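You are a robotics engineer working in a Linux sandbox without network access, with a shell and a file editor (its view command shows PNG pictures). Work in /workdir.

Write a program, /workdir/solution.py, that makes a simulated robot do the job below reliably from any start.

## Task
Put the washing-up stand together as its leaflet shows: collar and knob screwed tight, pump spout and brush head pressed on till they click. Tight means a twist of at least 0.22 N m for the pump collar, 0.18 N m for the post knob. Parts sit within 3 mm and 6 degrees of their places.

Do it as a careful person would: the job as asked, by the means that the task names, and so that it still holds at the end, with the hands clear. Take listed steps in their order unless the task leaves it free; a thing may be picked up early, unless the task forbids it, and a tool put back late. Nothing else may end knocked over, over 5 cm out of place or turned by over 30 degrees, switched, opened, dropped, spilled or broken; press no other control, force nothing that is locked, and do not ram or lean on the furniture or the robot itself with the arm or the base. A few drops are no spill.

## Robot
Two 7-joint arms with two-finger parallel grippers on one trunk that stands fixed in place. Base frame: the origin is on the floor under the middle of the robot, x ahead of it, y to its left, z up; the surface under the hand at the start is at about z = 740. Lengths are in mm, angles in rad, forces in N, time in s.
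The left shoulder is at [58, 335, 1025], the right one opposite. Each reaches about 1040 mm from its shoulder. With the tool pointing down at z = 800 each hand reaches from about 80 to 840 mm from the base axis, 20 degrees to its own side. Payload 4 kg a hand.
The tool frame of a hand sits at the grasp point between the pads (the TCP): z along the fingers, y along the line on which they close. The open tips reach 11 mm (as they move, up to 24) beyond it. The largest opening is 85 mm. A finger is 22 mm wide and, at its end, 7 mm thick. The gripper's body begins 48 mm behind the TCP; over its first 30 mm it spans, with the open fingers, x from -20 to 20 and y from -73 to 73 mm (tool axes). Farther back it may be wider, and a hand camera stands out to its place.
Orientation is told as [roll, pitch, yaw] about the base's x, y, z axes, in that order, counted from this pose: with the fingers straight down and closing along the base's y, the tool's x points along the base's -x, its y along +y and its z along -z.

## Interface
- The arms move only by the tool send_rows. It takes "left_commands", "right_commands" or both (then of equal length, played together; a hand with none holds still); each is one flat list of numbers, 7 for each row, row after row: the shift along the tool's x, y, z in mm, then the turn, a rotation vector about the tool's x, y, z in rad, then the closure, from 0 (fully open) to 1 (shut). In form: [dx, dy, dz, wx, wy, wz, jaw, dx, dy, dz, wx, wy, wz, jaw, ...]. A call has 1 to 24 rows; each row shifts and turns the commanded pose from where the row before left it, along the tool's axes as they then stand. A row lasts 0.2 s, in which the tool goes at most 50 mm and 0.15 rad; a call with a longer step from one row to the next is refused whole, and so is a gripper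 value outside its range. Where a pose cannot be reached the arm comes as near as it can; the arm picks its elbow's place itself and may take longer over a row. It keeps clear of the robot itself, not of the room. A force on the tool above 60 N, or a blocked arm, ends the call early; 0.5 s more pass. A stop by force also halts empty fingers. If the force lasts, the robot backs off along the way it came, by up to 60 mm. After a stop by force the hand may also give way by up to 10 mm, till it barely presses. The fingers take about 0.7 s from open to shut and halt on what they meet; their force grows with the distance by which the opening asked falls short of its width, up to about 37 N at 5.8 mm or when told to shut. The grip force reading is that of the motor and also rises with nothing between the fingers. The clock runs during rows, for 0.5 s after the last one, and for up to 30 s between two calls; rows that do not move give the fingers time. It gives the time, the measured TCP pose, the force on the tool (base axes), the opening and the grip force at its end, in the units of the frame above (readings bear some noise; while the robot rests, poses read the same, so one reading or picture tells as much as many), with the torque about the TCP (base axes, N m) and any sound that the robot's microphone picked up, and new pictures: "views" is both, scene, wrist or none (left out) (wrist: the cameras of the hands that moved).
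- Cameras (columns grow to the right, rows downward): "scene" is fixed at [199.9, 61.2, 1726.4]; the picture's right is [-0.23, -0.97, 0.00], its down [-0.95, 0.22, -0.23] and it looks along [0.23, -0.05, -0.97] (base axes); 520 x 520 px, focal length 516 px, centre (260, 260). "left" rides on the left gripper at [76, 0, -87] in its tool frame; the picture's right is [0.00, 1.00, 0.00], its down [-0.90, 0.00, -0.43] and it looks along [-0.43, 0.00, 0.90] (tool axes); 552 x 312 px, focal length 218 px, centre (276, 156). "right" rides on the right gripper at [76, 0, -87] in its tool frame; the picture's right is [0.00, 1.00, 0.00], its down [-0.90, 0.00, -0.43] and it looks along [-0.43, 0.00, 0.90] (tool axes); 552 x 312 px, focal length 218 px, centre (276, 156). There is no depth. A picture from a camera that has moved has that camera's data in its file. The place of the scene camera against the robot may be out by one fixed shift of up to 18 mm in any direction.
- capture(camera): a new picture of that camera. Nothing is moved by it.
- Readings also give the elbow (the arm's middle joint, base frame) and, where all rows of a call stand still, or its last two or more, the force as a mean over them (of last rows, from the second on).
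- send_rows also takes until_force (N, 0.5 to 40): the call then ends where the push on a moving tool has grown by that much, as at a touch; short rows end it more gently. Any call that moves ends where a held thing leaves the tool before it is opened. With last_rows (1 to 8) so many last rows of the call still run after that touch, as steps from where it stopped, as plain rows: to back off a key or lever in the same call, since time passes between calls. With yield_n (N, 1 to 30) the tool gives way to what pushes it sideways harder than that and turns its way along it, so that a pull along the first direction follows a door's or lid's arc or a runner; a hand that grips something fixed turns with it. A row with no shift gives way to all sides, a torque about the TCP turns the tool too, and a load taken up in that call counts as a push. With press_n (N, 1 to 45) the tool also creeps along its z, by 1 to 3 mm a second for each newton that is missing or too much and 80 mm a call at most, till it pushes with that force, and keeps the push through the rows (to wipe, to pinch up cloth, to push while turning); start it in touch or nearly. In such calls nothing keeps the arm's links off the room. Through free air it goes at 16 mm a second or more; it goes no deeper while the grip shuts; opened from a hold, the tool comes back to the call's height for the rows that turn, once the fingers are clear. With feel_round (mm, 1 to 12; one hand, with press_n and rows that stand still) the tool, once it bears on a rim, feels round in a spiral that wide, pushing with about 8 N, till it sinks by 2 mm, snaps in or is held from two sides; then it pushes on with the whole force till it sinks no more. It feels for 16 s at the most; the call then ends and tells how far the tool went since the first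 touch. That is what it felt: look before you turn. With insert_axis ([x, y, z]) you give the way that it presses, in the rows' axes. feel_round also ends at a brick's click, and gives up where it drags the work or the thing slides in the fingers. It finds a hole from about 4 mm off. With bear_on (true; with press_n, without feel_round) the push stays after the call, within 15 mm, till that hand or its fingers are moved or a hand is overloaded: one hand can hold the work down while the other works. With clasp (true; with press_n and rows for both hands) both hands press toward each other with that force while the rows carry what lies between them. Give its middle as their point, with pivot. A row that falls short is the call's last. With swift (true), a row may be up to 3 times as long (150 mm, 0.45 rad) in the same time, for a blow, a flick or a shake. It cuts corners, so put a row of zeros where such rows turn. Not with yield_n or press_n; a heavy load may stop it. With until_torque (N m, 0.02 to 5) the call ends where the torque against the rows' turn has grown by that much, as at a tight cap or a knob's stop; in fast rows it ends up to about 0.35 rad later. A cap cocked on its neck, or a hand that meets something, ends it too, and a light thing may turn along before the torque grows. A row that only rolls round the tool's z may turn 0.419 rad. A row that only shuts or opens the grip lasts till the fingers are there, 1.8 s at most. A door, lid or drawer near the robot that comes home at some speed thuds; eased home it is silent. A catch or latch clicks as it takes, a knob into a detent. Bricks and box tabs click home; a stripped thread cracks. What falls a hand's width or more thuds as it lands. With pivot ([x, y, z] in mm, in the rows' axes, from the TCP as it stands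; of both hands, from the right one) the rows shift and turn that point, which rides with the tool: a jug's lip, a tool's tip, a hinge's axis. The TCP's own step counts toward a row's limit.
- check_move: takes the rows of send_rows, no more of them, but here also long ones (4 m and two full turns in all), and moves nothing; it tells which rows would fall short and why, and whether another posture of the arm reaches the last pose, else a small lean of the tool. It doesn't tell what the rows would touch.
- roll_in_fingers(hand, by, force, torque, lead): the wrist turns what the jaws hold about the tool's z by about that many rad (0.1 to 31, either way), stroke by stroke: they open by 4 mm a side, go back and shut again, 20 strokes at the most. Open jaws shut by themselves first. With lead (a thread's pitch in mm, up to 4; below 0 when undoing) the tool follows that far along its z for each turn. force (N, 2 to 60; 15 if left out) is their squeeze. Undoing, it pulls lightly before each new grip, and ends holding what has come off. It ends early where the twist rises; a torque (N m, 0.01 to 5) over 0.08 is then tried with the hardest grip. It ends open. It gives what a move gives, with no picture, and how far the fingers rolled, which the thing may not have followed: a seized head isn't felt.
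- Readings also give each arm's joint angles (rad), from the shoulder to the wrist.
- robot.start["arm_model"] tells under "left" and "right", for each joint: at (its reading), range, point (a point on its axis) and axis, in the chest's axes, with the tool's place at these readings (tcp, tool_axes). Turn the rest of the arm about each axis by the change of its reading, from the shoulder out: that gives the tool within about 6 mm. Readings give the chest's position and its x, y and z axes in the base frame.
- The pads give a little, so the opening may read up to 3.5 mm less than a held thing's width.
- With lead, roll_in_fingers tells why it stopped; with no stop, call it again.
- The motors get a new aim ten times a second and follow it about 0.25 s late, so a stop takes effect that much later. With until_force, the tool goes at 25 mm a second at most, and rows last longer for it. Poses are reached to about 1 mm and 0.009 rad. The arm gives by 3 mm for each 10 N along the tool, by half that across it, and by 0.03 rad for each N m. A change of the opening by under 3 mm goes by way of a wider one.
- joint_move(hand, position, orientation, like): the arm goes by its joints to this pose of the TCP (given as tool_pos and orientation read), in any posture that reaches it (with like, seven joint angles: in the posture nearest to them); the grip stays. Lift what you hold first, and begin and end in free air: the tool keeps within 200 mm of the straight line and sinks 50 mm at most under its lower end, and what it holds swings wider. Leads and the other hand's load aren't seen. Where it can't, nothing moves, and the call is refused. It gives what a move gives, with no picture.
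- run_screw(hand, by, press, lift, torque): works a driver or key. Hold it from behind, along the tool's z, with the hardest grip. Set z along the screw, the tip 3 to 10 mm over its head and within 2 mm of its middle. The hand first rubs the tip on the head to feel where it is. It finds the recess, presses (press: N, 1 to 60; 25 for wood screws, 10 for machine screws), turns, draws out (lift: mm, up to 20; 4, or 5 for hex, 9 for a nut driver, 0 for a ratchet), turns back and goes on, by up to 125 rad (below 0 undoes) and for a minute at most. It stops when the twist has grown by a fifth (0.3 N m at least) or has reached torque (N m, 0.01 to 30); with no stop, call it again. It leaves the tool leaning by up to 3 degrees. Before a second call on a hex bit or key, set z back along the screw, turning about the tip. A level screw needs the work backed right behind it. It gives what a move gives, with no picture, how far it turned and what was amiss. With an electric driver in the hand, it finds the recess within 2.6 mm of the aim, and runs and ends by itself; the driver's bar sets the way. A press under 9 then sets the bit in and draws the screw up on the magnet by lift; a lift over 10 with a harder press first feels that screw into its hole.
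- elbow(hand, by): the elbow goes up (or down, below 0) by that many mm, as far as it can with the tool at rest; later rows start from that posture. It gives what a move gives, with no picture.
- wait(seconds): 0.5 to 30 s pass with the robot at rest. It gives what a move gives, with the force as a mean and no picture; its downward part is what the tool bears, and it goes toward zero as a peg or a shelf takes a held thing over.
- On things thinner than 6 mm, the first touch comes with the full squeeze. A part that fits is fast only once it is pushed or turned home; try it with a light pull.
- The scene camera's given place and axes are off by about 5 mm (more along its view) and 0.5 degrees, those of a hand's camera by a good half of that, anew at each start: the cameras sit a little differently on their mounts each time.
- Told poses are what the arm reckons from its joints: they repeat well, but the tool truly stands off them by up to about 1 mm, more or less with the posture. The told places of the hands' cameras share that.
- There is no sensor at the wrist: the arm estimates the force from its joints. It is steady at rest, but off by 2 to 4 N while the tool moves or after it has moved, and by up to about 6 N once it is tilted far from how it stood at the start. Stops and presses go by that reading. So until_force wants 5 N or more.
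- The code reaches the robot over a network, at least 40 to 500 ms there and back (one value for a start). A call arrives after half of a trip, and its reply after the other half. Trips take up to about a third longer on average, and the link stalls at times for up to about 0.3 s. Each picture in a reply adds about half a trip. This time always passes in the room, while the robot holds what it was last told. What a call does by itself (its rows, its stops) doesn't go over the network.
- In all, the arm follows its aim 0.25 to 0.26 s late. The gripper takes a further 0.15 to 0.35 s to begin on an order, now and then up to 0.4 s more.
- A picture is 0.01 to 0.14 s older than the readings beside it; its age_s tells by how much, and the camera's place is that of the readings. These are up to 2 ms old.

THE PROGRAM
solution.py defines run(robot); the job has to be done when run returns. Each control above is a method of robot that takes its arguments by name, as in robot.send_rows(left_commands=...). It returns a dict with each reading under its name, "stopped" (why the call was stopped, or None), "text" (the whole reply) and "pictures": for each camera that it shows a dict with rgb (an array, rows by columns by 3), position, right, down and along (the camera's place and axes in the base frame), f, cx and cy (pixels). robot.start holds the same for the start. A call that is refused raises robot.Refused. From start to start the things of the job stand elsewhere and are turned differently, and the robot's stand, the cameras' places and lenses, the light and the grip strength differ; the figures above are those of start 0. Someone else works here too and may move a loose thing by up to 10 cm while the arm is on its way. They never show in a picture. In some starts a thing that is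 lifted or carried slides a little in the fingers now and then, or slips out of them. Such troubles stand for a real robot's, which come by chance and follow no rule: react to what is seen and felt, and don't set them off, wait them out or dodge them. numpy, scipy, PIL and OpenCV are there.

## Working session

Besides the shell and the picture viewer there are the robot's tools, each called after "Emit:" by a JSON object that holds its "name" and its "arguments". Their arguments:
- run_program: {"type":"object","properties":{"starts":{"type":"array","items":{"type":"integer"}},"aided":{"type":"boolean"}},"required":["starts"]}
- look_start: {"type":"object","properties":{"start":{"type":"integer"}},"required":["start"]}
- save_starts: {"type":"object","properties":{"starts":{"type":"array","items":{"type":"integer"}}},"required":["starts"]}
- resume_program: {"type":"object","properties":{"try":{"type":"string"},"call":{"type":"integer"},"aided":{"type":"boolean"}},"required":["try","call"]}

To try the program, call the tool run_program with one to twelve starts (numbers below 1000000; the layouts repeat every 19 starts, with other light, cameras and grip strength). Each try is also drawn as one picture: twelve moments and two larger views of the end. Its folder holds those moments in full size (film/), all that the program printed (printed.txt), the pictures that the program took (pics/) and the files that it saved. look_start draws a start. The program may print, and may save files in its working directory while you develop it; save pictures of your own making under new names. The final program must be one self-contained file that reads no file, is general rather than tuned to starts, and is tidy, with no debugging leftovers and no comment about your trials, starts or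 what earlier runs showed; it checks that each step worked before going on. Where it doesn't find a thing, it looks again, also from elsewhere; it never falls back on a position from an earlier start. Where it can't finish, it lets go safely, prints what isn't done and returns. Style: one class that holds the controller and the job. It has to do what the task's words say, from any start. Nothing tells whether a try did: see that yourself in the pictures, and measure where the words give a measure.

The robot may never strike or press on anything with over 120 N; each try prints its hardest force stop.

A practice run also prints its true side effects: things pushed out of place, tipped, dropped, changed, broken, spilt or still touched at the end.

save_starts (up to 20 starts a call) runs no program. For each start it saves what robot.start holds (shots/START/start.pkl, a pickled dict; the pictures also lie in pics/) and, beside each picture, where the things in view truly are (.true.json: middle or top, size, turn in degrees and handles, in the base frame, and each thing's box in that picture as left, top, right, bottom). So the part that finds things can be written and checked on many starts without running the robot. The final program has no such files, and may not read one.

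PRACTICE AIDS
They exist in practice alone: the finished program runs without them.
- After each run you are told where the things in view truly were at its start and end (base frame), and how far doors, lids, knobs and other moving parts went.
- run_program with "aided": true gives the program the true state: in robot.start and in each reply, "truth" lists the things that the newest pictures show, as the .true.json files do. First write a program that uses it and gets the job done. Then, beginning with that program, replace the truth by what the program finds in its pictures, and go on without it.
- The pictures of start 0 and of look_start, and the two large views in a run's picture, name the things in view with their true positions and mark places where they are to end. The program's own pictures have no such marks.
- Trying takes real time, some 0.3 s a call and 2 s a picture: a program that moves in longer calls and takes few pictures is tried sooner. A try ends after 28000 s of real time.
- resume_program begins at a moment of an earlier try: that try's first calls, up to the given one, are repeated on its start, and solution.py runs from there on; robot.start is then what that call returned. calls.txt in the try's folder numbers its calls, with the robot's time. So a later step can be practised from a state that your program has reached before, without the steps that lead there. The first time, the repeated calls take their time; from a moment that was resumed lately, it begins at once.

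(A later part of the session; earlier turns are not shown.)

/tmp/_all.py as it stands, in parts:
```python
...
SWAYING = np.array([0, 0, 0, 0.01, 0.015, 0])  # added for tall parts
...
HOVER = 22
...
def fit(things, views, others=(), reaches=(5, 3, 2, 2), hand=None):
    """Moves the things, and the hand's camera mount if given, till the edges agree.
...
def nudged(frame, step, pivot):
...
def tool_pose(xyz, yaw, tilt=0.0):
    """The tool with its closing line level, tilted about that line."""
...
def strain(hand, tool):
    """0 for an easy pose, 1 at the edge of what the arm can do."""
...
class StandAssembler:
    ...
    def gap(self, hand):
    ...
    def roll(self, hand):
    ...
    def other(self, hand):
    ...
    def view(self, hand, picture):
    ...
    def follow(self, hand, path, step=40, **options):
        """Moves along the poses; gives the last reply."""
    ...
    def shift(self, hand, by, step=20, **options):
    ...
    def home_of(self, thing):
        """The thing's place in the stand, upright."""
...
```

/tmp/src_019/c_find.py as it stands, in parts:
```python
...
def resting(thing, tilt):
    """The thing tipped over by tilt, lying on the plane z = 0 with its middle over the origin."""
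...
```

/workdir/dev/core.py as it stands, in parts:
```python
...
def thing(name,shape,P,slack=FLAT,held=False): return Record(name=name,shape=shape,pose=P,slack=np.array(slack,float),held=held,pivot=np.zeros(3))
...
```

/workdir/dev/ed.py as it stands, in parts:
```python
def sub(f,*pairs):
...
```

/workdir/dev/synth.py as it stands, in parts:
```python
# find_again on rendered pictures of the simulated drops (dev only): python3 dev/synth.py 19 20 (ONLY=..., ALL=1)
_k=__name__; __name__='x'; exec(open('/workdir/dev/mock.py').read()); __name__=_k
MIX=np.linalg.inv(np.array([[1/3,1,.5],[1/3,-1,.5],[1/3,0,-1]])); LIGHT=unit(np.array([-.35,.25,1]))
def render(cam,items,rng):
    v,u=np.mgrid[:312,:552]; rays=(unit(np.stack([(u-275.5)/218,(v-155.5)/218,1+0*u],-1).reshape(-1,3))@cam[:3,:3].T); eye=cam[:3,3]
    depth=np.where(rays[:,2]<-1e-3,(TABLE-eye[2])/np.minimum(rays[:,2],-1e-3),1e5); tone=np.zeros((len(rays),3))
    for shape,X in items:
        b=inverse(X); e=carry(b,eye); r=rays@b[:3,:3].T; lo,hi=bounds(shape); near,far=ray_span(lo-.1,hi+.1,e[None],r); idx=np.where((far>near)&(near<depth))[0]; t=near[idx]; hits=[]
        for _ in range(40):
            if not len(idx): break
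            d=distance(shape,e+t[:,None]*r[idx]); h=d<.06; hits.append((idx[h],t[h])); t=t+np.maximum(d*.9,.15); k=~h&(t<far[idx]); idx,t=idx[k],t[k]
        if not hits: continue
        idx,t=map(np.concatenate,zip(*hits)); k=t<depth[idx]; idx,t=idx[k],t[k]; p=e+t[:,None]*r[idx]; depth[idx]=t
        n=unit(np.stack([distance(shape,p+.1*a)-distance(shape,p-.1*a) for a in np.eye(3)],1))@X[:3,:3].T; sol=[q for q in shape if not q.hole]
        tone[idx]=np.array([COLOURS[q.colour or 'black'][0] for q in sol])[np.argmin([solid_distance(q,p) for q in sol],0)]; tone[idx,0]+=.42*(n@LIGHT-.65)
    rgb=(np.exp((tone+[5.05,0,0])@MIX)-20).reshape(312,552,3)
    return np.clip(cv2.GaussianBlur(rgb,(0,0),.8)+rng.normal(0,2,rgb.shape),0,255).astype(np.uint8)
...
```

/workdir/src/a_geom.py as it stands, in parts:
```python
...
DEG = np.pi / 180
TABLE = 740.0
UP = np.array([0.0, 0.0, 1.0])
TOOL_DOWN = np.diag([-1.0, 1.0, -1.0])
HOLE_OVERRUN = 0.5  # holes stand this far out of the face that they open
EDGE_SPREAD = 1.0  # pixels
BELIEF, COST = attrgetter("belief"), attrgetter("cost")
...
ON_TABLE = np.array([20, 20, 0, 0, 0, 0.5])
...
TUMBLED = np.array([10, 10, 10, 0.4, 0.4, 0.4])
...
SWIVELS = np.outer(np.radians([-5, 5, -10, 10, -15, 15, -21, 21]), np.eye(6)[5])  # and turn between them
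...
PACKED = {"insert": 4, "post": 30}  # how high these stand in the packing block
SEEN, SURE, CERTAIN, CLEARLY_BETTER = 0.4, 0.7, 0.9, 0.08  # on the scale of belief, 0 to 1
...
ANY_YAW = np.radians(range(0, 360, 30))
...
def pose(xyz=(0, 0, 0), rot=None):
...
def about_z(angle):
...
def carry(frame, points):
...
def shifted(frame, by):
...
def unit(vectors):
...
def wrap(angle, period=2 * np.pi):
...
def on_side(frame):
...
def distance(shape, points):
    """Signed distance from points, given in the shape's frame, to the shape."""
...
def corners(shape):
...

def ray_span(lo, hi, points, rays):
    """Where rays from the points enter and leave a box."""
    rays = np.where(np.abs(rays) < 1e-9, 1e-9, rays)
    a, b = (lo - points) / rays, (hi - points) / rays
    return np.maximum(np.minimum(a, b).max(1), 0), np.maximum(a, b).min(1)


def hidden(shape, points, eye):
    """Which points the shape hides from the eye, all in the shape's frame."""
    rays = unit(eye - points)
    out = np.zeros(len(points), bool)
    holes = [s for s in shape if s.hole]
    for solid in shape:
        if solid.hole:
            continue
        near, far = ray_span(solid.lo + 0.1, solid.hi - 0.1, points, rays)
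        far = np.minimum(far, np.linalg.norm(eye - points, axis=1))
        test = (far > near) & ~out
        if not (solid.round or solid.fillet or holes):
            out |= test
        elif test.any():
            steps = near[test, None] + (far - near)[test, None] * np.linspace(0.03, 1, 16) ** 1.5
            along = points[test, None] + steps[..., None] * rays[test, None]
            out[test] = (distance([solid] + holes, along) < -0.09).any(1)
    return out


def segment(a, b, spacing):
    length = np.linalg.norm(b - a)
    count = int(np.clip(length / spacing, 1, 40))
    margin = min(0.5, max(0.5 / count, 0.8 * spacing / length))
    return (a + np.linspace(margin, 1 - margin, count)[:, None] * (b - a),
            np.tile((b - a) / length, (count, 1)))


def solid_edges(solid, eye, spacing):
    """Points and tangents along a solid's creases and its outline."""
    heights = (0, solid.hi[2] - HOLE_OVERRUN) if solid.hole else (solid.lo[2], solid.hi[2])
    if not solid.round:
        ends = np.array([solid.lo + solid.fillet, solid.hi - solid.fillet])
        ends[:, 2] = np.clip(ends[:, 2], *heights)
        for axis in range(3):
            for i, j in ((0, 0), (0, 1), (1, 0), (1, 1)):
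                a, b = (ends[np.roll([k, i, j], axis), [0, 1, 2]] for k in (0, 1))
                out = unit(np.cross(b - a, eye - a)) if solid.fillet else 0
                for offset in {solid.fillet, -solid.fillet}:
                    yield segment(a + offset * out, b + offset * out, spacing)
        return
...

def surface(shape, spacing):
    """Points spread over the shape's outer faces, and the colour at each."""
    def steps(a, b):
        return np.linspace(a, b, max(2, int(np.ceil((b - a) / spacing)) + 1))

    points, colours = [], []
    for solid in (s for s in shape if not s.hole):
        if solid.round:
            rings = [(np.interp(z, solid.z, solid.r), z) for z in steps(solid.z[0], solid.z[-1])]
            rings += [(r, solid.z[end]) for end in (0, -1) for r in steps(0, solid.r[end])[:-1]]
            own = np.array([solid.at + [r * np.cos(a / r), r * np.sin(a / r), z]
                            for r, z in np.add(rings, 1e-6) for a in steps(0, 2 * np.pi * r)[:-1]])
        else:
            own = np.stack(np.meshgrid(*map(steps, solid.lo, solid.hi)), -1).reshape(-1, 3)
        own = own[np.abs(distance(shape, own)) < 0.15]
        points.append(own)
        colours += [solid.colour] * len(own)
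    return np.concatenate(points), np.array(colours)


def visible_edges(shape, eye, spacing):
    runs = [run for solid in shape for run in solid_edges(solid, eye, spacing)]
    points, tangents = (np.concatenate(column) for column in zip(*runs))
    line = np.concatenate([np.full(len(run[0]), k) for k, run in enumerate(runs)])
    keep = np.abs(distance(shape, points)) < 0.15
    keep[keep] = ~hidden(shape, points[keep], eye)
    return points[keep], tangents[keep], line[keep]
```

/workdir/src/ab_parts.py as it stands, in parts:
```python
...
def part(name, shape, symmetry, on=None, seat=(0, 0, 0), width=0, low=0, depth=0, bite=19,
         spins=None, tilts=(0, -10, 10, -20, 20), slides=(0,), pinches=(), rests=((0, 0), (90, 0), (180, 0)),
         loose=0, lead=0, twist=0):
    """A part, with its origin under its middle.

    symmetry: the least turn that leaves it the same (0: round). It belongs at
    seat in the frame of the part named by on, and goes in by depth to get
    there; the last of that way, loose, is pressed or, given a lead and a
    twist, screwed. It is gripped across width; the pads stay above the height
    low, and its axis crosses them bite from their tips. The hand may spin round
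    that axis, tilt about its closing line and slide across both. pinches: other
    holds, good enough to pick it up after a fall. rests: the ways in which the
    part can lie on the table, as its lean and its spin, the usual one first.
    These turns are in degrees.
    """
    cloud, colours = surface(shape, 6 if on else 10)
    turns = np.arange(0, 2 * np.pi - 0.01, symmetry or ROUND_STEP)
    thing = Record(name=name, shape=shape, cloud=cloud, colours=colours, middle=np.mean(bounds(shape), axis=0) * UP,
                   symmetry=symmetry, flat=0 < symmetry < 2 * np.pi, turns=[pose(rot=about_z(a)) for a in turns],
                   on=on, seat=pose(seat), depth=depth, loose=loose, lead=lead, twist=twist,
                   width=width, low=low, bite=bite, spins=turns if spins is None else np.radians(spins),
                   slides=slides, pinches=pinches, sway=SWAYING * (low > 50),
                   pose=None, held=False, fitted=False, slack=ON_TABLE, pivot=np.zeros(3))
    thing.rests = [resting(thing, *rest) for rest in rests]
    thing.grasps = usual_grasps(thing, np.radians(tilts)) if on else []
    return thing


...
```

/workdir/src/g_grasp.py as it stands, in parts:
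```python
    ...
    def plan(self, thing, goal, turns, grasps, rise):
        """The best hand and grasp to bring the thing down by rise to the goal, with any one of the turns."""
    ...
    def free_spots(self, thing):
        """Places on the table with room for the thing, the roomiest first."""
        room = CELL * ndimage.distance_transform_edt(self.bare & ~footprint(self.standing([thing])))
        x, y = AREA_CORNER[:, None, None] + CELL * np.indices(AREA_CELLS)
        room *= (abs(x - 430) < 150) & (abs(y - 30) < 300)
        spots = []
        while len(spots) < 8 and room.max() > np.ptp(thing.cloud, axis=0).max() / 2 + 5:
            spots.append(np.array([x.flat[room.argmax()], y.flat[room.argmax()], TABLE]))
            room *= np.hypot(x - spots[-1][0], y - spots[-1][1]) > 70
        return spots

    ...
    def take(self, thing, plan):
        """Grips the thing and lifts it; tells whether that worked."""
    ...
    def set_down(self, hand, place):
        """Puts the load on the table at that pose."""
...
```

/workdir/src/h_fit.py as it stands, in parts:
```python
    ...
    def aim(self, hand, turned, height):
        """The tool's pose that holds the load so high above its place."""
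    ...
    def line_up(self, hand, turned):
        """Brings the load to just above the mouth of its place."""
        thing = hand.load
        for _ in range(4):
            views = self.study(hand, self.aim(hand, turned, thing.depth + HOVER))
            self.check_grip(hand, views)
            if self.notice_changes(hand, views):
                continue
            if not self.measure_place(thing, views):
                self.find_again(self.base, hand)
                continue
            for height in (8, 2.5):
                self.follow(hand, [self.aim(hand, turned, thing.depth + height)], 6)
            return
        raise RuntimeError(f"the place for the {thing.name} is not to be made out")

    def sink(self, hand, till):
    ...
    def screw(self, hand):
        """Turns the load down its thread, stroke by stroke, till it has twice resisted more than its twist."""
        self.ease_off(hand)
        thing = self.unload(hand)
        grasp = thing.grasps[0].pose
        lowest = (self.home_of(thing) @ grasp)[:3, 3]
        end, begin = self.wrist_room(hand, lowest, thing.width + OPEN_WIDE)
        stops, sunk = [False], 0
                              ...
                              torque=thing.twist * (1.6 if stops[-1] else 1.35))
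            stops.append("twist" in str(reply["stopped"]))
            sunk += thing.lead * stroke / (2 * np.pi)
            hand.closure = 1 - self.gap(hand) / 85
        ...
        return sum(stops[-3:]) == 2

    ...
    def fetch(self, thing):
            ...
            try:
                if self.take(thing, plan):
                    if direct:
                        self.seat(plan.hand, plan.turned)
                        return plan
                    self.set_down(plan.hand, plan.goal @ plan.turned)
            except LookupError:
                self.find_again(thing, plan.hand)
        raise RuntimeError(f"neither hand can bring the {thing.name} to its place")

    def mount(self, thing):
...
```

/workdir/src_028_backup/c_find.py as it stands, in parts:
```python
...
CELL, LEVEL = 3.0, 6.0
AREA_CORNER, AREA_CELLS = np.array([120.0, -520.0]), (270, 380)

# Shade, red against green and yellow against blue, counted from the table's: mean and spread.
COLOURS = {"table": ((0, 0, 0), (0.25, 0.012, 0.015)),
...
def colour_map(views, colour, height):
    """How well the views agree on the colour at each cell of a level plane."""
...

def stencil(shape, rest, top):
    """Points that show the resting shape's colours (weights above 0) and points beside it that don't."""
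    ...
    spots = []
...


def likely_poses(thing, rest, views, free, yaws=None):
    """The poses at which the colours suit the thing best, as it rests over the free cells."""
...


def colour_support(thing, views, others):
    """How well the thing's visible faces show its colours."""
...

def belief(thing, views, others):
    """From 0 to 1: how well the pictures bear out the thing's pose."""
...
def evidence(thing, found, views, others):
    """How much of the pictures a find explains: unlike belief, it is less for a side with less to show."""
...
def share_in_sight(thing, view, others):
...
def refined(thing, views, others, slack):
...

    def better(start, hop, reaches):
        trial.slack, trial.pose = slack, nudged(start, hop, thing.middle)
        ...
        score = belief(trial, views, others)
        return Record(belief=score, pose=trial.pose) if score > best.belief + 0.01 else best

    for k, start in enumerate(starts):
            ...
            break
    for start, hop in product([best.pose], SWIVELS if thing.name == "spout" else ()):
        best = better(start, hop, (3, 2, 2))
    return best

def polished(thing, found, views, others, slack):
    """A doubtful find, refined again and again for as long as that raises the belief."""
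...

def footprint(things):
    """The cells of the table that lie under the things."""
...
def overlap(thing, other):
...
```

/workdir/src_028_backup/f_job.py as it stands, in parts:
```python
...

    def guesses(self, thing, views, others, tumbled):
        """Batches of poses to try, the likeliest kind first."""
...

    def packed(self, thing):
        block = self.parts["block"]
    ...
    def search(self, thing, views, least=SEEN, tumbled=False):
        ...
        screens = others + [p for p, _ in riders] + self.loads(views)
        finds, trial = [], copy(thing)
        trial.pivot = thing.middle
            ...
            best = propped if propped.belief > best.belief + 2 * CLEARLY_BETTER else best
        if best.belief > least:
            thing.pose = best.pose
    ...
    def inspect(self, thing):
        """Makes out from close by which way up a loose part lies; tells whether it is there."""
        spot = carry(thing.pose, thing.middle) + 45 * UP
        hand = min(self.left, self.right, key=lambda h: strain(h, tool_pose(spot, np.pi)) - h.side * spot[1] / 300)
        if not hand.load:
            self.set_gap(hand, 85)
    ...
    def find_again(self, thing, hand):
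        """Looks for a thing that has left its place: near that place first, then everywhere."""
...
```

```bash
cd /workdir && cat > /tmp/e4.py <<'E'
import sys; sys.path.insert(0,'/workdir/dev')
from ed import sub
sub('src/a_geom.py',
('''HOLE_OVERRUN =''','''BOX_EDGES = np.array([[np.roll([end, i, j], axis) for end in (0, 1)] for axis, i, j in np.ndindex(3, 2, 2)])
HOLE_OVERRUN ='''),
(('def ray_span','def surface'),'''def hidden(shape, points, eye):
    """Which points the shape hides from the eye, all in the shape's frame."""
    solids, holes = [s for s in shape if not s.hole], [s for s in shape if s.hole]
    rays = eye - points + 1e-9
    walls = np.array([(s.lo + 0.1, s.hi - 0.1) for s in solids]).transpose(1, 2, 0)
    a, b = (walls[..., None] - points.T[:, None]) / rays.T[:, None]
    nears, fars = np.minimum(a, b).max(0, initial=0), np.maximum(a, b).min(0, initial=1)
    out = np.zeros(len(points), bool)
    for k in np.flatnonzero((fars > nears).any(1)):
        test = (fars[k] > nears[k]) & ~out
        if solids[k].round or solids[k].fillet or holes:
            steps = nears[k, test, None] + (fars - nears)[k, test, None] * np.linspace(0.03, 1, 16) ** 1.5
            along = points[test, None] + steps[..., None] * rays[test, None]
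            test[test] = (distance([solids[k]] + holes, along) < -0.09).any(1)
        out |= test
    return out


def straight_edges(solid, eye):
    """The ends of a solid's straight creases and outlines."""
    if not solid.round:
        ends = solid.lo + solid.fillet + BOX_EDGES * (solid.hi - solid.lo - 2 * solid.fillet)
        if solid.hole:
            ends[..., 2] = np.clip(ends[..., 2], 0, solid.hi[2] - HOLE_OVERRUN)
        out = unit(np.cross(ends[:, 1] - ends[:, 0], eye - ends[:, 0]))[:, None] if solid.fillet else 0
        for offset in {solid.fillet, -solid.fillet}:
            yield from ends + offset * out
    elif not solid.hole:
        x, y, _ = eye - solid.at
        for r0, r1, z0, z1 in zip(solid.r, solid.r[1:], solid.z, solid.z[1:]):
            cosine = (r0 + (r1 - r0) * (eye[2] - z0) / (z1 - z0)) / max(np.hypot(x, y), 1e-6)
            for side in (-1, 1) if abs(cosine) < 0.95 else ():
                out = about_z(np.arctan2(y, x) + side * np.arccos(cosine))[:, 0]
                yield solid.at + r0 * out + z0 * UP, solid.at + r1 * out + z1 * UP


def round_edges(solid, eye, spacing):
    """Points and tangents along each of a round solid's rims."""
    heights = np.clip(solid.z, 0, solid.hi[2] - HOLE_OVERRUN) if solid.hole else solid.z
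    flares = np.diff(solid.r) / np.diff(solid.z)
    for k, (r, z) in enumerate(zip(solid.r, heights)):
        angle = np.linspace(0, 2 * np.pi, 4 * max(2, int(np.pi * r / 2 / spacing)), endpoint=False)
        out = np.column_stack([np.cos(angle), np.sin(angle), 0 * angle])
        if 0 < k < len(flares) and not solid.hole:
            below, above = (out @ (eye - solid.at) - r > flare * (eye[2] - z) for flare in flares[k - 1:k + 1])
            out = out[below != above]
        yield solid.at + r * out + z * UP, out[:, [1, 0, 2]] * (-1, 1, 0)


'''),
(('def visible_edges','    keep = np.abs(distance(shape, points))'),'''def visible_edges(shape, eye, spacing):
    """Points on the edges that the eye sees, with their tangents and the numbers of their edges."""
    a, b = np.reshape([edge for solid in shape for edge in straight_edges(solid, eye)], (-1, 2, 3)).swapaxes(0, 1)
    length = np.linalg.norm(b - a, axis=1)
    count = np.clip(length / spacing, 1, 40).astype(int)
    line = np.repeat(np.arange(len(a)), count)
    margin = np.clip(0.8 * spacing / length, 0.5 / count, 0.5)[line]
    share = (np.arange(len(line)) - np.searchsorted(line, line)) / np.maximum(count - 1, 1)[line]
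    runs = [(a[line] + (margin + (1 - 2 * margin) * share)[:, None] * (b - a)[line], unit(b - a)[line], line)]
    rims = [rim for solid in shape if solid.round for rim in round_edges(solid, eye, spacing)]
    runs += [(*rim, np.full(len(rim[0]), len(a) + k)) for k, rim in enumerate(rims)]
    points, tangents, line = map(np.concatenate, zip(*runs))
'''),
)
sub('src/c_find.py',
('AREA_CORNER, AREA_CELLS = np.array([120.0, -520.0]), (270, 380)\n','AREA_CORNER, AREA_CELLS = np.array([120.0, -520.0]), (270, 380)\nAREA = np.array([[*AREA_CORNER, TABLE], [*(AREA_CORNER + CELL * np.array(AREA_CELLS)), TABLE]])\n'),
('def stencil(','''def colour_layers(views, others):
    """A function that maps a colour in a layer above the table, leaving out the room that the others take up."""
    spans = [(other, carry(other.pose, other.cloud)[:, 2]) for other in others]

    @cache
    def layer(colour, level):
        height = TABLE + LEVEL * (level + 0.5)
        return colour_map(views, colour, height) * ~footprint([o for o, z in spans if z.min() < height < z.max()])

    return layer


def stencil('''),
(('def likely_poses','def colour_support'),'''def likely_poses(thing, rest, layer, region, yaws=None):
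    """The poses, with their scores, at which the colours suit the thing best as it rests in the box round region."""
    points, colours, weights = map(np.array, zip(*stencil(thing.shape, rest, 125 if thing.width else 30)))
    radius = np.hypot(*points.T[:2]).max()
    period = 2 * np.pi if on_side(rest) else thing.symmetry
    if yaws is None:
        yaws = np.linspace(0, period, 1 + int(period / max(5 / radius, 4 * DEG)), endpoint=False)
    pad, grain = int(radius / CELL) + 2, np.array([CELL, CELL, LEVEL])
    cells = np.clip((region - AREA[0]) / grain, 0, np.subtract([*AREA_CELLS, 40], 1)).round().astype(int)
    first, size, levels = cells.min(0), np.ptp(cells, axis=0) + 1, (points[:, 2] / LEVEL).astype(int)
    room = {colour: np.pad([layer(colour, first[2] + level) for level in range(levels.max() + size[2])],
                           [(0, 0), (pad, pad), (pad, pad)]) for colour in set(colours)}
    score = np.zeros((len(yaws), size[2], *size[:2]), np.float32)
    for own, yaw in zip(score, yaws):
        spots = first[:2] + pad + np.round(points @ about_z(yaw)[:2].T / CELL).astype(int)
        for (i, j), level, colour, weight in zip(spots.tolist(), levels, colours, weights.tolist()):
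            own += weight * room[colour][level:level + size[2], i:i + size[0], j:j + size[1]]
    found, least = [], max(0.05, 0.45 * score.max())
    while len(found) < (6 if thing.width else 8) and score.max() > least:
        k, level, i, j = np.unravel_index(score.argmax(), score.shape)
        place = pose(AREA[0] + grain * (first + [i, j, level]), about_z(yaws[k])) @ rest
        found.append(Record(pose=place, belief=score.max()))
        tried = sum(np.linalg.norm(carry(other.pose - place, thing.middle)) < 20 for other in found)
        alike = (np.abs(wrap(yaws - yaws[k], period or 1)) < 50 * DEG) | (tried >= (2 if thing.width else 4))
        score[alike, :, max(i - 5, 0):i + 6, max(j - 5, 0):j + 6] = 0
    spins = ANY_YAW[(ANY_YAW > 0) & (ANY_YAW < period - 0.1)] if thing.width else ()
    return found + [Record(pose=nudged(best.pose, spin * np.eye(6)[5], thing.middle), belief=0)
                    for best in found[:1] for spin in spins]


'''),
('''        return Record(belief=score, pose=trial.pose) if score > best.belief + 0.01 else best
''','''        return Record(belief=score, pose=trial.pose) if score > max(least, best.belief + 0.01) else best
'''),
('def better(start, hop, reaches):','def better(start, hop, reaches, least=-1):'),
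('''    for start, hop in product([best.pose], SWIVELS if thing.name == "spout" else ()):
        best = better(start, hop, (3, 2, 2))
''','''    for straight, hop in product([best], SWIVELS if thing.name == "spout" else ()):
        best = better(straight.pose, hop, (3, 2, 2), straight.belief + CLEARLY_BETTER / 2)
'''),
)
sub('src/f_job.py',
(('    def guesses','    def packed'),'''    def guesses(self, thing, layer, tumbled):
        """Batches of level poses to try, the likeliest kind first."""
        block = self.parts["block"]
        if thing.name in PACKED and block.pose is not None:
            yield [Record(pose=block.pose @ pose((side * 28, 0, PACKED[thing.name]))) for side in (-1, 1)]
        if not tumbled:
            facing_robot = np.arange(140, 220, 3) * DEG if thing.name == "leaflet" else None
            yield likely_poses(thing, thing.rests[0], layer, AREA, facing_robot)
            return
        for rest in thing.rests + [np.eye(4)] * (thing.name == "post"):
            yield likely_poses(thing, rest, layer, AREA)
            for support in (p for p in (self.base, block) if p.pose is not None):
                outline = corners(support.shape[:1])
                yield likely_poses(thing, shifted(rest, outline[:, 2].max() * UP), layer,
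                                   carry(support.pose, outline * (1, 1, 0)))

    def propped_guesses(self, thing, layer, near):
        """Poses to try in which the thing leans on something, round about a pose."""
        foot = np.append(carry(near, thing.middle)[:2], carry(near, thing.cloud)[:, 2].min())
        ways = product(range(0, 181, 20), range(0, round(thing.symmetry / DEG) or 1, 90))
        found = [guess for way in ways
                 for guess in likely_poses(thing, resting(thing, *way), layer, foot + [[-36], [36]])[:2]]
        return sorted(found, key=BELIEF)[-12:]

'''),
(('        finds, trial = [], copy(thing)','        if best.belief > least:'),'''        finds, trial, layer = [], copy(thing), colour_layers(views, others)
        trial.pivot = thing.middle

        def best_of(batch, slack):
            found, trial.slack = Record(belief=0, pose=thing.pose), slack
            for trial.pose in (guess.pose for guess in batch):
                if (any(overlap(trial, o) for o in others if not (o.name == "block" and self.packed(trial)))
                        or all(share_in_sight(trial, view, others) < 0.25 for view in views)):
                    continue
                for rider, offset in riders:
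                    rider.pose = trial.pose @ offset
                fit([trial], views, screens, (7, 4, 2) if thing.width else (9, 5, 3, 2))
                found = max(found, Record(belief=belief(trial, views, screens), pose=trial.pose), key=BELIEF)
            return polished(thing, found, views, screens, slack) if found.belief and thing.width else found

        def weight(found):
            return evidence(thing, found, views, screens)

        for batch in self.guesses(thing, layer, tumbled):
            finds.append(best_of(batch, ON_TABLE))
            if finds[-1].belief > SEEN + CLEARLY_BETTER and not tumbled:
                break
        best = level = max((found for found in finds if found.belief > (SEEN - 0.1 if tumbled else least)),
                           key=weight, default=max(finds, key=BELIEF))
        if tumbled and level.belief < SURE + CLEARLY_BETTER and level.pose is not None:
            places = [level.pose, shifted(self.home_of(thing), thing.depth / 2 * UP)]
            finds = [best_of(self.propped_guesses(thing, layer, near), TUMBLED) for near in places]
            finds += [best_of([guess], TUMBLED) for guess in (level, thing) if guess.pose is not None]
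            best = max([level] + [found for found in finds if found.belief > level.belief + 1.5 * CLEARLY_BETTER],
                       key=weight)
'''),
(('        spot = carry(thing.pose, thing.middle) + 45','        if not hand.load:'),'''        middle = carry(thing.pose, thing.middle)
        inward = unit((np.array([450, 30, 0]) - middle) * (1, 1, 0)) + UP / 2
        for way, hand in product(range(0, 121, 30), sorted((self.left, self.right), key=lambda h: -h.side * middle[1])):
            spot = middle + 45 * UP + way * inward
            if strain(hand, tool_pose(spot, np.pi)) < 0.9:
                break
'''),
)
sub('dev/synth.py',('def render','''def ray_span(lo,hi,points,rays):
    rays=np.where(np.abs(rays)<1e-9,1e-9,rays); a,b=(lo-points)/rays,(hi-points)/rays
    return np.maximum(np.minimum(a,b).max(1),0),np.maximum(a,b).min(1)
def render'''))
E
python3 /tmp/e4.py; export OMP_NUM_THREADS=1; (python3 dev/surv.py 028_start100 028_start104 &) ; ONLY="19:4 19:8" python3 -m cProfile -s tottime dev/synth.py 19 | head -22 | cut -c1-150; cat dev/surv.py | cut -c1-200
```

```text
00 35s bloc .83 leaf .73/26mm post .80 flas .77 hand .83 pot .73 head .83 grid .86 bar .81 spou .81 knob .73 inse .73 coll .82
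04 30s bloc .87 leaf .76/28mm post .76 flas .81 hand .84 pot .74 head .74 grid .90 bar .90 spou .84 knob .76 inse .78 coll .80
19:4 grid l32@-0 ok 3v:0.94/0 3v:0.96/0 61s
19:8 pot l41@12 ok 3v:0.90/1 3v:0.92/0 23s
         19059824 function calls (19043236 primitive calls) in 85.535 seconds

   Ordered by: internal time

   ncalls  tottime  percall  cumtime  percall filename:lineno(function)
   995246   12.871    0.000   12.871    0.000 {method 'reduce' of 'numpy.ufunc' objects}
     8526   11.192    0.001   51.663    0.006 _all.py:416(match_edges)
      156    8.205    0.053   10.247    0.066 _all.py:616(likely_poses)
   157706    7.729    0.000   22.427    0.000 _all.py:173(hidden)
    16064    5.554    0.000    5.554    0.000 {built-in method numpy._core._multiarray_umath.c_einsum}
   145181    4.670    0.000    8.929    0.000 _all.py:142(solid_distance)
   504885    2.415    0.000    2.561    0.000 _all.py:94(carry)
   543972    2.068    0.000    2.068    0.000 _all.py:150(<genexpr>)
      692    1.699    0.002   44.859    0.065 _all.py:455(fit)
    11174    1.562    0.000   20.399    0.002 _all.py:399(in_sight)
    26172    1.528    0.000    1.528    0.000 {remap}
     8526    1.163    0.000   11.239    0.001 _all.py:242(visible_edges)
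   221773    0.999    0.000    2.131    0.000 _all.py:90(inverse)
   155767    0.979    0.000    5.606    0.000 {built-in method builtins.sum}
       12    0.904    0.075    6.388    0.532 synth.py:7(render)
exec(open('/workdir/dev/off.py').read())
# offline survey check on saved runs: surv.py run ...
st0=load('/workdir/shots/0/start.pkl')
for run in sys.argv[1:]:
    d=glob.glob('/workdir/runs/'+run)[0]; s=StandAssembler(Record(start=st0)); vs,hands=load_views(d,range(14)); t0=time.time()
    own=[[v for v in vs if v.hand is h] for h in hands.values()]
    for h,o in zip(hands.values(),own): h.table_tone=table_tone(o); h.told_mount=h.mount.copy()
    for least in (.2,SEEN):
        if s.search(s.base,vs,least):
            for h,o in zip(hands.values(),own): h.mount=h.told_mount; fit([s.base],o,hand=h)
    T=vs[-1].rec['T']; out=[]
    for n in SEARCH_ORDER:
        p=s.parts[n]
        if not s.search(p,vs): out.append(n+' MISS'); continue
        e=np.linalg.norm((carry(p.pose,np.mean(bounds(p.shape),0))-T[TN[n]]['centre'])[:2]) if TN[n] in T else -1
        out.append(f'{n[:4]} {belief(p,vs,s.standing()):.2f}'.replace('0.','.')+(f'/{e:.0f}mm' if e>2.5 else ''))
    print(run[-2:],f'{time.time()-t0:.0f}s',*out,flush=True)
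```

```bash
cd /workdir
python3 - <<'E'
import sys; sys.path.insert(0,'/workdir/dev')
from ed import sub
sub('src/f_job.py',('''            best = max([level] + [found for found in finds if found.belief > level.belief + 1.5 * CLEARLY_BETTER],
                       key=weight)
''','''            best = max([level] + [found for found in finds if found.belief > level.belief + 1.5 * CLEARLY_BETTER
                                  and carry(found.pose, thing.cloud)[:, 2].min() > TABLE - 4], key=weight)
'''))
E
(export OMP_NUM_THREADS=1; nohup python3 dev/synth.py 19 20 21 22 23 24 25 26 27 28 > /tmp/sa.txt 2>&1 & nohup python3 dev/synth.py 29 30 31 32 33 34 35 36 37 > /tmp/sb.txt 2>&1 & ) ; sleep 575; cat /tmp/sa.txt /tmp/sb.txt
```

```text
19:1 flask l3@25 ok 3v:0.81/0 3v:0.83/0 41s
19:4 grid l32@-0 ok 3v:0.94/0 3v:0.96/0 52s
19:8 pot l41@12 ok 3v:0.90/1 3v:0.92/0 25s
19:9 insert l101@0 ok 3v:0.77/1 3v:0.78/1 27s
19:13 handle l86@0 ok 3v:0.95/1 3v:0.96/0 26s
19:19 spout l18@119 ok 3v:0.85/0 3v:0.87/0 53s
19:23 head l29@0 ok 3v:0.86/0 3v:0.84/0 45s
19:27 bar l17@-0 BAD 3v:0.58/27 3v:0.54/71 76s
19:29 bar l177@20 ok 3v:0.78/6 3v:0.85/0 58s
20:3 grid l21@-0 ok 3v:0.96/0 3v:0.96/0 67s
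20:10 insert l76@28 ok 3v:0.84/1 3v:0.88/0 33s
20:11 insert l110@-0 ok 3v:0.76/2 3v:0.74/1 33s
20:24 post l0@26 ok 3v:0.87/0 3v:0.90/0 18s
29:6 pot l41@12 ok 3v:0.87/0 3v:0.89/0 27s
29:13 handle l85@-0 ok 3v:0.78/12 3v:0.95/0 23s
29:17 collar l13@102 ok 3v:0.81/1 3v:0.83/0 20s
29:24 post l75@0 ok 3v:0.96/1 3v:0.90/0 35s
29:26 post l113@0 BAD 3v:0.86/5 3v:0.75/11 30s
29:27 bar l12@-0 ok 3v:0.70/19 3v:0.96/0 60s
29:29 bar l10@25 ok 3v:0.78/3 3v:0.83/0 71s
30:7 pot l38@12 ok 2v:0.96/0 3v:0.96/1 22s
30:12 handle l106@1 ok 3v:0.92/0 3v:0.92/0 35s
30:14 handle l107@1 ok 3v:0.92/1 3v:0.92/0 36s
30:16 collar l45@102 ok 3v:0.84/0 3v:0.85/0 22s
30:18 spout l67@-0 ok 3v:0.84/0 3v:0.92/0 50s
30:24 post l81@-0 ok 3v:0.91/2 3v:0.89/0 36s
30:25 post l0@70 ok 3v:0.85/0 3v:0.94/0 22s
30:27 bar l123@0 ok 3v:0.95/0 1v:0.82/1 45s
```

```bash
cd /workdir && export OMP_NUM_THREADS=1; ONLY="19:27" PIC=1 python3 dev/synth.py 19
```

```text
19:27 bar l17@-0 BAD 3v:0.58/27 3v:0.55/70 81s
```

View /workdir/pics/m.png

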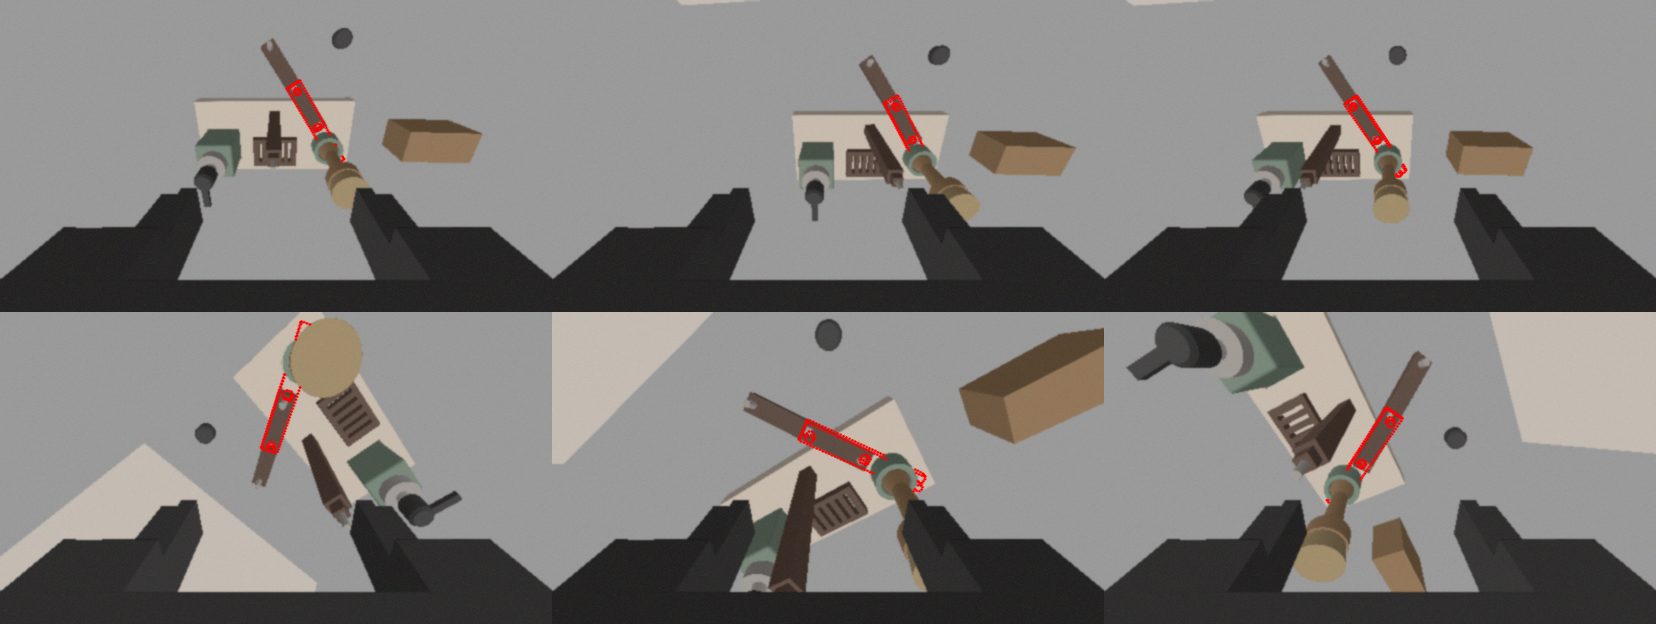

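```bash
cd /workdir && cat > /tmp/e5.py <<'E'
import sys; sys.path.insert(0,'/workdir/dev')
from ed import sub
sub('src/f_job.py',('''            best = max([level] + [found for found in finds if found.belief > level.belief + 1.5''',
'''            finds += [best_of([max(slid_along(thing, found), key=weight)], TUMBLED) for found in finds if found.belief]
            best = max([level] + [found for found in finds if found.belief > level.belief + 1.5'''),
('spot = middle + 45 * UP + way * inward','spot = middle + max(45, 0.6 * thing.size.max()) * UP + way * inward'))
sub('src/c_find.py',('def footprint(','''def slid_along(thing, found):
    """Poses along the thing's length, at all of which its long edges fit alike."""
    axis, half = np.eye(3)[thing.size.argmax()], thing.size.max() / 2
    return [Record(pose=found.pose @ pose(way * axis)) for way in np.arange(-half, half, 4)]


def footprint('''))
sub('src/ab_parts.py',('slides=slides, pinches=pinches, sway=SWAYING * (low > 50),','slides=slides, pinches=pinches, sway=SWAYING * (low > 50), size=np.ptp(cloud, axis=0),'))
sub('src/g_grasp.py',('np.ptp(thing.cloud, axis=0).max() / 2 + 5','thing.size.max() / 2 + 5'))
sub('src/h_fit.py',
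('''            for height in (8, 2.5):
                self.follow(hand, [self.aim(hand, turned, thing.depth + height)], 6)
            return
''','''            for height in (8, 2.5):
                if self.follow(hand, [self.aim(hand, turned, thing.depth + height)], 5, until_force=12)["stopped"]:
                    break
            return
'''),
('''            stops.append("twist" in str(reply["stopped"]))
''','''            if self.gap(hand) < thing.width:
                self.shift(hand, 2 * HOVER * UP)
                raise LookupError(f"the {thing.name} has come off")
            stops.append("twist" in str(reply["stopped"]))
'''),
('''                    self.set_down(plan.hand, plan.goal @ plan.turned)
            except LookupError:
                self.find_again(thing, plan.hand)
''','''                    self.set_down(plan.hand, plan.goal @ plan.turned)
                if self.inspect(thing):
                    continue
            self.find_again(thing, plan.hand)
'''),
('''            try:
                if self.take(thing, plan):''','''            with suppress(LookupError):
                if self.take(thing, plan):'''),
)
E
python3 /tmp/e5.py; grep -h "roll_in" runs/028_*/log.txt | sed -E 's/.*lead=([0-9.]+).* g ([0-9.]+) .*/\1 \2/' | sort | uniq -c | sort -k2,2 -k3,3n | awk '{printf "%s:%s(%s) ",$2,$3,$1}'; echo; grep -B3 -A12 "g 12.8" runs/028_*/log.txt | cut -c1-250 | head -40; cat /tmp/sa.txt /tmp/sb.txt | grep -c ok;  cat /tmp/sa.txt /tmp/sb.txt | grep -v ok
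```

```text
1:12.8(32) 1:39.2(7) 1:39.5(3) 1:39.6(4) 1:39.7(1) 1:40.0(2) 1:40.2(7) 1:40.4(7) 1:40.5(28) 1:40.7(40) 1:40.8(43) 1:40.9(10) 1:41.0(13) 1:41.1(5) 1:41.2(5) 1:41.3(5) 2.5:56.8(1) 2.5:57.5(20) 2.5:57.6(22) 2.5:57.7(17) 2.5:58.0(23) 2.5:58.1(27) 2.5:58.3(1) 2.5:58.4(1) 
runs/028_start109/log.txt-  #458 856s  l 1r | 539.3 29.0 960.0 | -0.1 0.1 92.1 F -1 0 4 Tz 0.09 g 26.4 j 0.5,0.7,-0.2,1.2,0.1,1.3,0.9 u 0.1 el 214
runs/028_start109/log.txt-  #459 861s roll_in_fingers l by=0.3 force=60 lead=1 torque=0.243 | 539.1 28.9 956.2 | -0.1 0.3 75.0 F 0 0 -2 Tz -0.13 g 40.0 j 0.4,0.7,-0.2,1.2,0.2,1.3,1.2 u 0.14 el 222 fingers rolled: 0.297 strokes: 1
runs/028_start109/log.txt-  #460 866s  l 24r | 539.4 30.9 959.1 | -0.2 0.1 -143.7 F 0 0 -3 Tz -0.03 g 40.0 j 0.7,0.7,0.3,1.2,-0.2,1.3,-1.0 u 0.15 el 158 heard: thud
runs/028_start109/log.txt:  #461 875s roll_in_fingers l by=2.3994943403811826 force=60 lead=1 torque=0.243 | 539.3 32.8 958.7 | 0.0 -0.2 79.0 F 0 0 -2 Tz -0.11 g 12.8 j 0.4,0.7,-0.3,1.2,0.2,1.3,1.1 u 0.19 el 234 fingers rolled: 2.409 strokes: 2
runs/028_start109/log.txt:  #462 880s  l 23r | 539.1 31.0 958.5 | 0.0 -0.2 -143.7 F 1 -2 -2 Tz -0.07 g 12.8 j 0.7,0.7,0.2,1.2,-0.1,1.3,-1.1 u 0.1 el 171
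runs/028_start109/log.txt:  #463 889s roll_in_fingers l by=2.39494505098404 force=60 lead=1 torque=0.243 | 539.5 30.7 958.7 | -0.1 -0.2 79.4 F -2 0 0 Tz -0.01 g 12.8 j 0.4,0.7,-0.3,1.2,0.2,1.3,1.0 u 0.2 el 234 fingers rolled: 2.391 strokes: 2
runs/028_start109/log.txt:  #464 894s  l 23r | 539.4 29.9 958.3 | -0.1 -0.1 -143.7 F 0 -2 -3 Tz -0.09 g 12.8 j 0.7,0.7,0.2,1.2,-0.1,1.3,-1.1 u 0.09 el 171
runs/028_start109/log.txt:  #465 903s roll_in_fingers l by=2.397651428219219 force=60 lead=1 torque=0.243 | 540.1 30.8 958.4 | 0.0 0.1 79.0 F 0 -2 -3 Tz 0.07 g 12.8 j 0.4,0.7,-0.4,1.2,0.2,1.3,1.0 u 0.21 el 236 fingers rolled: 2.391 strokes: 2
runs/028_start109/log.txt:  #466 909s  l 23r | 540.0 30.6 958.3 | -0.2 0.1 -143.6 F 0 0 -1 Tz -0.15 g 12.8 j 0.7,0.7,0.2,1.2,-0.1,1.3,-1.1 u 0.09 el 172
runs/028_start109/log.txt:  #467 917s roll_in_fingers l by=2.4 force=60 lead=1 torque=0.243 | 540.1 31.9 958.2 | 0.0 0.0 78.9 F -1 -1 0 Tz 0.09 g 12.8 j 0.4,0.7,-0.4,1.2,0.2,1.3,1.0 u 0.21 el 238 fingers rolled: 2.409 strokes: 2
runs/028_start109/log.txt:  #468 922s  l 23r | 539.6 31.2 957.7 | 0.1 -0.1 -143.3 F -1 0 -2 Tz -0.21 g 12.8 j 0.7,0.7,0.2,1.2,-0.1,1.3,-1.1 u 0.08 el 175
runs/028_start109/log.txt:  #469 931s roll_in_fingers l by=2.4 force=60 lead=1 torque=0.243 | 540.0 32.4 957.8 | -0.1 0.1 79.1 F 1 -1 -2 Tz 0.09 g 12.8 j 0.4,0.7,-0.4,1.2,0.3,1.3,1.0 u 0.22 el 239 fingers rolled: 2.409 strokes: 2
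runs/028_start109/log.txt:  #470 936s  l 23r | 539.3 31.4 957.1 | -0.3 0.0 -143.5 F 0 -1 0 Tz -0.06 g 12.8 j 0.7,0.7,0.2,1.2,-0.1,1.3,-1.1 u 0.08 el 174
runs/028_start109/log.txt:  #471 945s roll_in_fingers l by=2.4 force=60 lead=1 torque=0.243 | 539.8 31.3 957.4 | 0.2 -0.1 78.9 F -2 0 -2 Tz 0.05 g 12.8 j 0.4,0.7,-0.4,1.2,0.3,1.3,1.0 u 0.22 el 238 fingers rolled: 2.409 strokes: 2
runs/028_start109/log.txt:  #472 950s  l 23r | 539.4 31.2 957.6 | 0.1 0.2 -143.5 F 0 -1 -2 Tz -0.05 g 12.8 j 0.6,0.7,0.2,1.2,-0.1,1.3,-1.1 u 0.08 el 176
runs/028_start109/log.txt:  #473 959s roll_in_fingers l by=2.4 force=60 lead=1 torque=0.243 | 539.4 31.4 956.7 | 0.1 0.0 79.2 F -1 -2 -2 Tz -0.1 g 12.8 j 0.4,0.7,-0.4,1.2,0.3,1.3,1.0 u 0.22 el 239 fingers rolled: 2.409 strokes: 2
runs/028_start109/log.txt:  #474 964s  l 23r | 539.5 31.2 956.9 | 0.0 0.1 -143.3 F 0 -2 -1 Tz -0.12 g 12.8 j 0.6,0.7,0.2,1.2,-0.1,1.3,-1.1 u 0.08 el 176
runs/028_start109/log.txt:  #475 973s roll_in_fingers l by=2.4 force=60 lead=1 torque=0.243 | 539.8 32.8 957.0 | -0.4 0.0 79.1 F -1 -2 -1 Tz 0.05 g 12.8 j 0.4,0.7,-0.4,1.2,0.3,1.3,1.0 u 0.23 el 241 fingers rolled: 2.409 strokes: 2
runs/028_start109/log.txt:  #476 978s  l 23r | 539.3 31.4 956.3 | 0.1 0.0 -143.9 F 0 -2 -3 Tz -0.01 g 12.8 j 0.6,0.7,0.2,1.2,-0.1,1.3,-1.1 u 0.07 el 177
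runs/028_start109/log.txt:  #477 986s roll_in_fingers l by=2.3928323137119927 force=60 lead=1 torque=0.243 | 539.9 31.0 956.5 | 0.1 0.1 79.3 F 0 0 -2 Tz 0.04 g 12.8 j 0.4,0.7,-0.4,1.2,0.3,1.3,1.0 u 0.23 el 240 fingers rolled: 2.391 strokes: 2
runs/028_start109/log.txt:  #478 992s  l 23r | 540.1 30.9 956.3 | -0.2 0.2 -143.6 F 0 -1 -2 Tz 0.0 g 12.8 j 0.6,0.7,0.2,1.2,-0.1,1.3,-1.1 u 0.07 el 175
runs/028_start109/log.txt:  #479 1000s roll_in_fingers l by=2.4 force=60 lead=1 torque=0.243 | 539.4 30.5 956.3 | -0.1 0.1 78.9 F 1 -1 -3 Tz -0.03 g 12.8 j 0.4,0.7,-0.4,1.2,0.3,1.3,1.0 u 0.23 el 240 fingers rolled: 2.409 strokes: 2
runs/028_start109/log.txt:  #480 1006s  l 23r | 539.5 30.6 955.1 | -0.1 -0.1 -143.4 F -1 -1 -2 Tz -0.07 g 12.8 j 0.6,0.7,0.2,1.2,-0.1,1.3,-1.1 u 0.07 el 176
runs/028_start109/log.txt:  #481 1014s roll_in_fingers l by=2.4 force=60 lead=1 torque=0.243 | 539.7 30.6 955.1 | 0.1 -0.1 79.2 F 1 -1 -3 Tz 0.04 g 12.8 j 0.4,0.7,-0.4,1.2,0.3,1.3,1.0 u 0.23 el 240 fingers rolled: 2.409 strokes: 2
runs/028_start109/log.txt:  #482 1019s  l 23r | 540.0 30.8 955.0 | 0.1 0.0 -143.7 F -1 -1 -2 Tz -0.18 g 12.8 j 0.6,0.7,0.2,1.2,-0.1,1.3,-1.1 u 0.07 el 177
runs/028_start109/log.txt:  #483 1028s roll_in_fingers l by=2.3960717374960456 force=60 lead=1 torque=0.243 | 539.2 31.5 955.0 | 0.0 -0.2 79.1 F 1 0 -3 Tz -0.05 g 12.8 j 0.4,0.7,-0.4,1.2,0.3,1.3,1.0 u 0.23 el 240 fingers rolled: 2.391 strokes: 2
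runs/028_start109/log.txt:  #484 1033s  l 23r | 539.6 31.7 954.5 | 0.0 -0.1 -143.3 F 0 -2 -2 Tz 0.02 g 12.8 j 0.6,0.7,0.2,1.2,-0.1,1.3,-1.1 u 0.07 el 177
runs/028_start109/log.txt:  #485 1041s roll_in_fingers l by=2.4 force=60 lead=1 torque=0.243 | 539.3 32.3 954.6 | 0.1 0.0 78.8 F -1 0 -2 Tz -0.17 g 12.8 j 0.3,0.7,-0.4,1.2,0.3,1.3,1.0 u 0.23 el 242 fingers rolled: 2.409 strokes: 2
runs/028_start109/log.txt:  #486 1046s  l 23r | 539.7 31.8 955.0 | 0.1 0.0 -143.2 F 0 -1 -2 Tz -0.01 g 12.8 j 0.6,0.7,0.2,1.2,-0.1,1.3,-1.1 u 0.07 el 178
runs/028_start109/log.txt:  #487 1055s roll_in_fingers l by=2.4 force=60 lead=1 torque=0.243 | 539.8 33.1 954.5 | -0.1 0.2 79.2 F 0 -2 -1 Tz -0.08 g 12.8 j 0.3,0.7,-0.4,1.2,0.3,1.3,1.0 u 0.23 el 243 fingers rolled: 2.409 strokes: 2
runs/028_start109/log.txt:  #488 1060s  l 23r | 539.7 30.6 953.9 | 0.1 -0.1 -143.7 F -1 -1 -3 Tz -0.02 g 12.8 j 0.6,0.7,0.2,1.2,-0.1,1.3,-1.1 u 0.07 el 177
runs/028_start109/log.txt:  #489 1069s roll_in_fingers l by=2.395103573864861 force=60 lead=1 torque=0.243 | 539.2 31.1 953.9 | 0.1 -0.2 79.1 F -1 -1 -1 Tz -0.06 g 12.8 j 0.4,0.7,-0.4,1.2,0.3,1.3,1.0 u 0.23 el 240 fingers rolled: 2.391 strokes: 2
runs/028_start109/log.txt:  #490 1074s  l 23r | 540.1 31.1 953.8 | 0.1 -0.1 -143.4 F 1 0 -3 Tz -0.11 g 12.8 j 0.6,0.7,0.2,1.2,-0.1,1.3,-1.1 u 0.07 el 177
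runs/028_start109/log.txt:  #491 1083s roll_in_fingers l by=2.3989903312498466 force=60 lead=1 torque=0.243 | 539.8 31.9 953.7 | 0.0 0.1 79.1 F -1 -1 -2 Tz -0.06 g 12.8 j 0.3,0.7,-0.4,1.2,0.3,1.3,1.0 u 0.23 el 242 fingers rolled: 2.409 strokes: 2
runs/028_start109/log.txt:  #492 1088s  l 23r | 539.6 31.3 952.9 | 0.0 -0.1 -143.4 F 0 0 -3 Tz -0.14 g 12.8 j 0.6,0.7,0.2,1.2,-0.1,1.3,-1.1 u 0.07 el 177
runs/028_start109/log.txt:  #493 1096s roll_in_fingers l by=2.3997579178344894 force=60 lead=1 torque=0.243 | 540.6 32.6 953.1 | 0.0 0.1 79.0 F 2 -1 -2 Tz -0.02 g 12.8 j 0.3,0.7,-0.4,1.2,0.3,1.3,1.0 u 0.23 el 242 fingers rolled: 2.409 strokes: 2
runs/028_start109/log.txt:  #494 1102s  l 23r | 539.2 31.1 954.6 | 0.2 0.1 -143.6 F 0 -1 -3 Tz 0.0 g 12.8 j 0.6,0.7,0.2,1.2,-0.1,1.3,-1.1 u 0.07 el 178
runs/028_start109/log.txt:  #495 1110s roll_in_fingers l by=2.3996250253886524 force=60 lead=1 torque=0.243 | 538.9 32.9 954.3 | -0.2 0.0 78.8 F -1 -1 -3 Tz -0.03 g 12.8 j 0.3,0.7,-0.4,1.2,0.3,1.3,1.0 u 0.23 el 243 fingers rolled: 2.409 strokes: 2
runs/028_start109/log.txt:  #496 1115s  l 23r | 540.0 30.0 953.9 | 0.0 -0.1 -143.2 F -1 -1 -2 Tz -0.17 g 12.8 j 0.6,0.7,0.2,1.2,-0.1,1.3,-1.1 u 0.07 el 177
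runs/028_start109/log.txt:  #497 1124s roll_in_fingers l by=2.4 force=60 lead=1 torque=0.243 | 539.9 30.8 953.6 | 0.1 0.2 79.4 F -1 -2 -3 Tz -0.09 g 12.8 j 0.4,0.7,-0.4,1.2,0.3,1.3,1.0 u 0.23 el 241 fingers rolled: 2.409 strokes: 2
29
19:27 bar l17@-0 BAD 3v:0.58/27 3v:0.54/71 76s
20:29 bar l37@153 BAD 3v:0.68/14 3v:0.74/14 83s
29:26 post l113@0 BAD 3v:0.86/5 3v:0.75/11 30s
```

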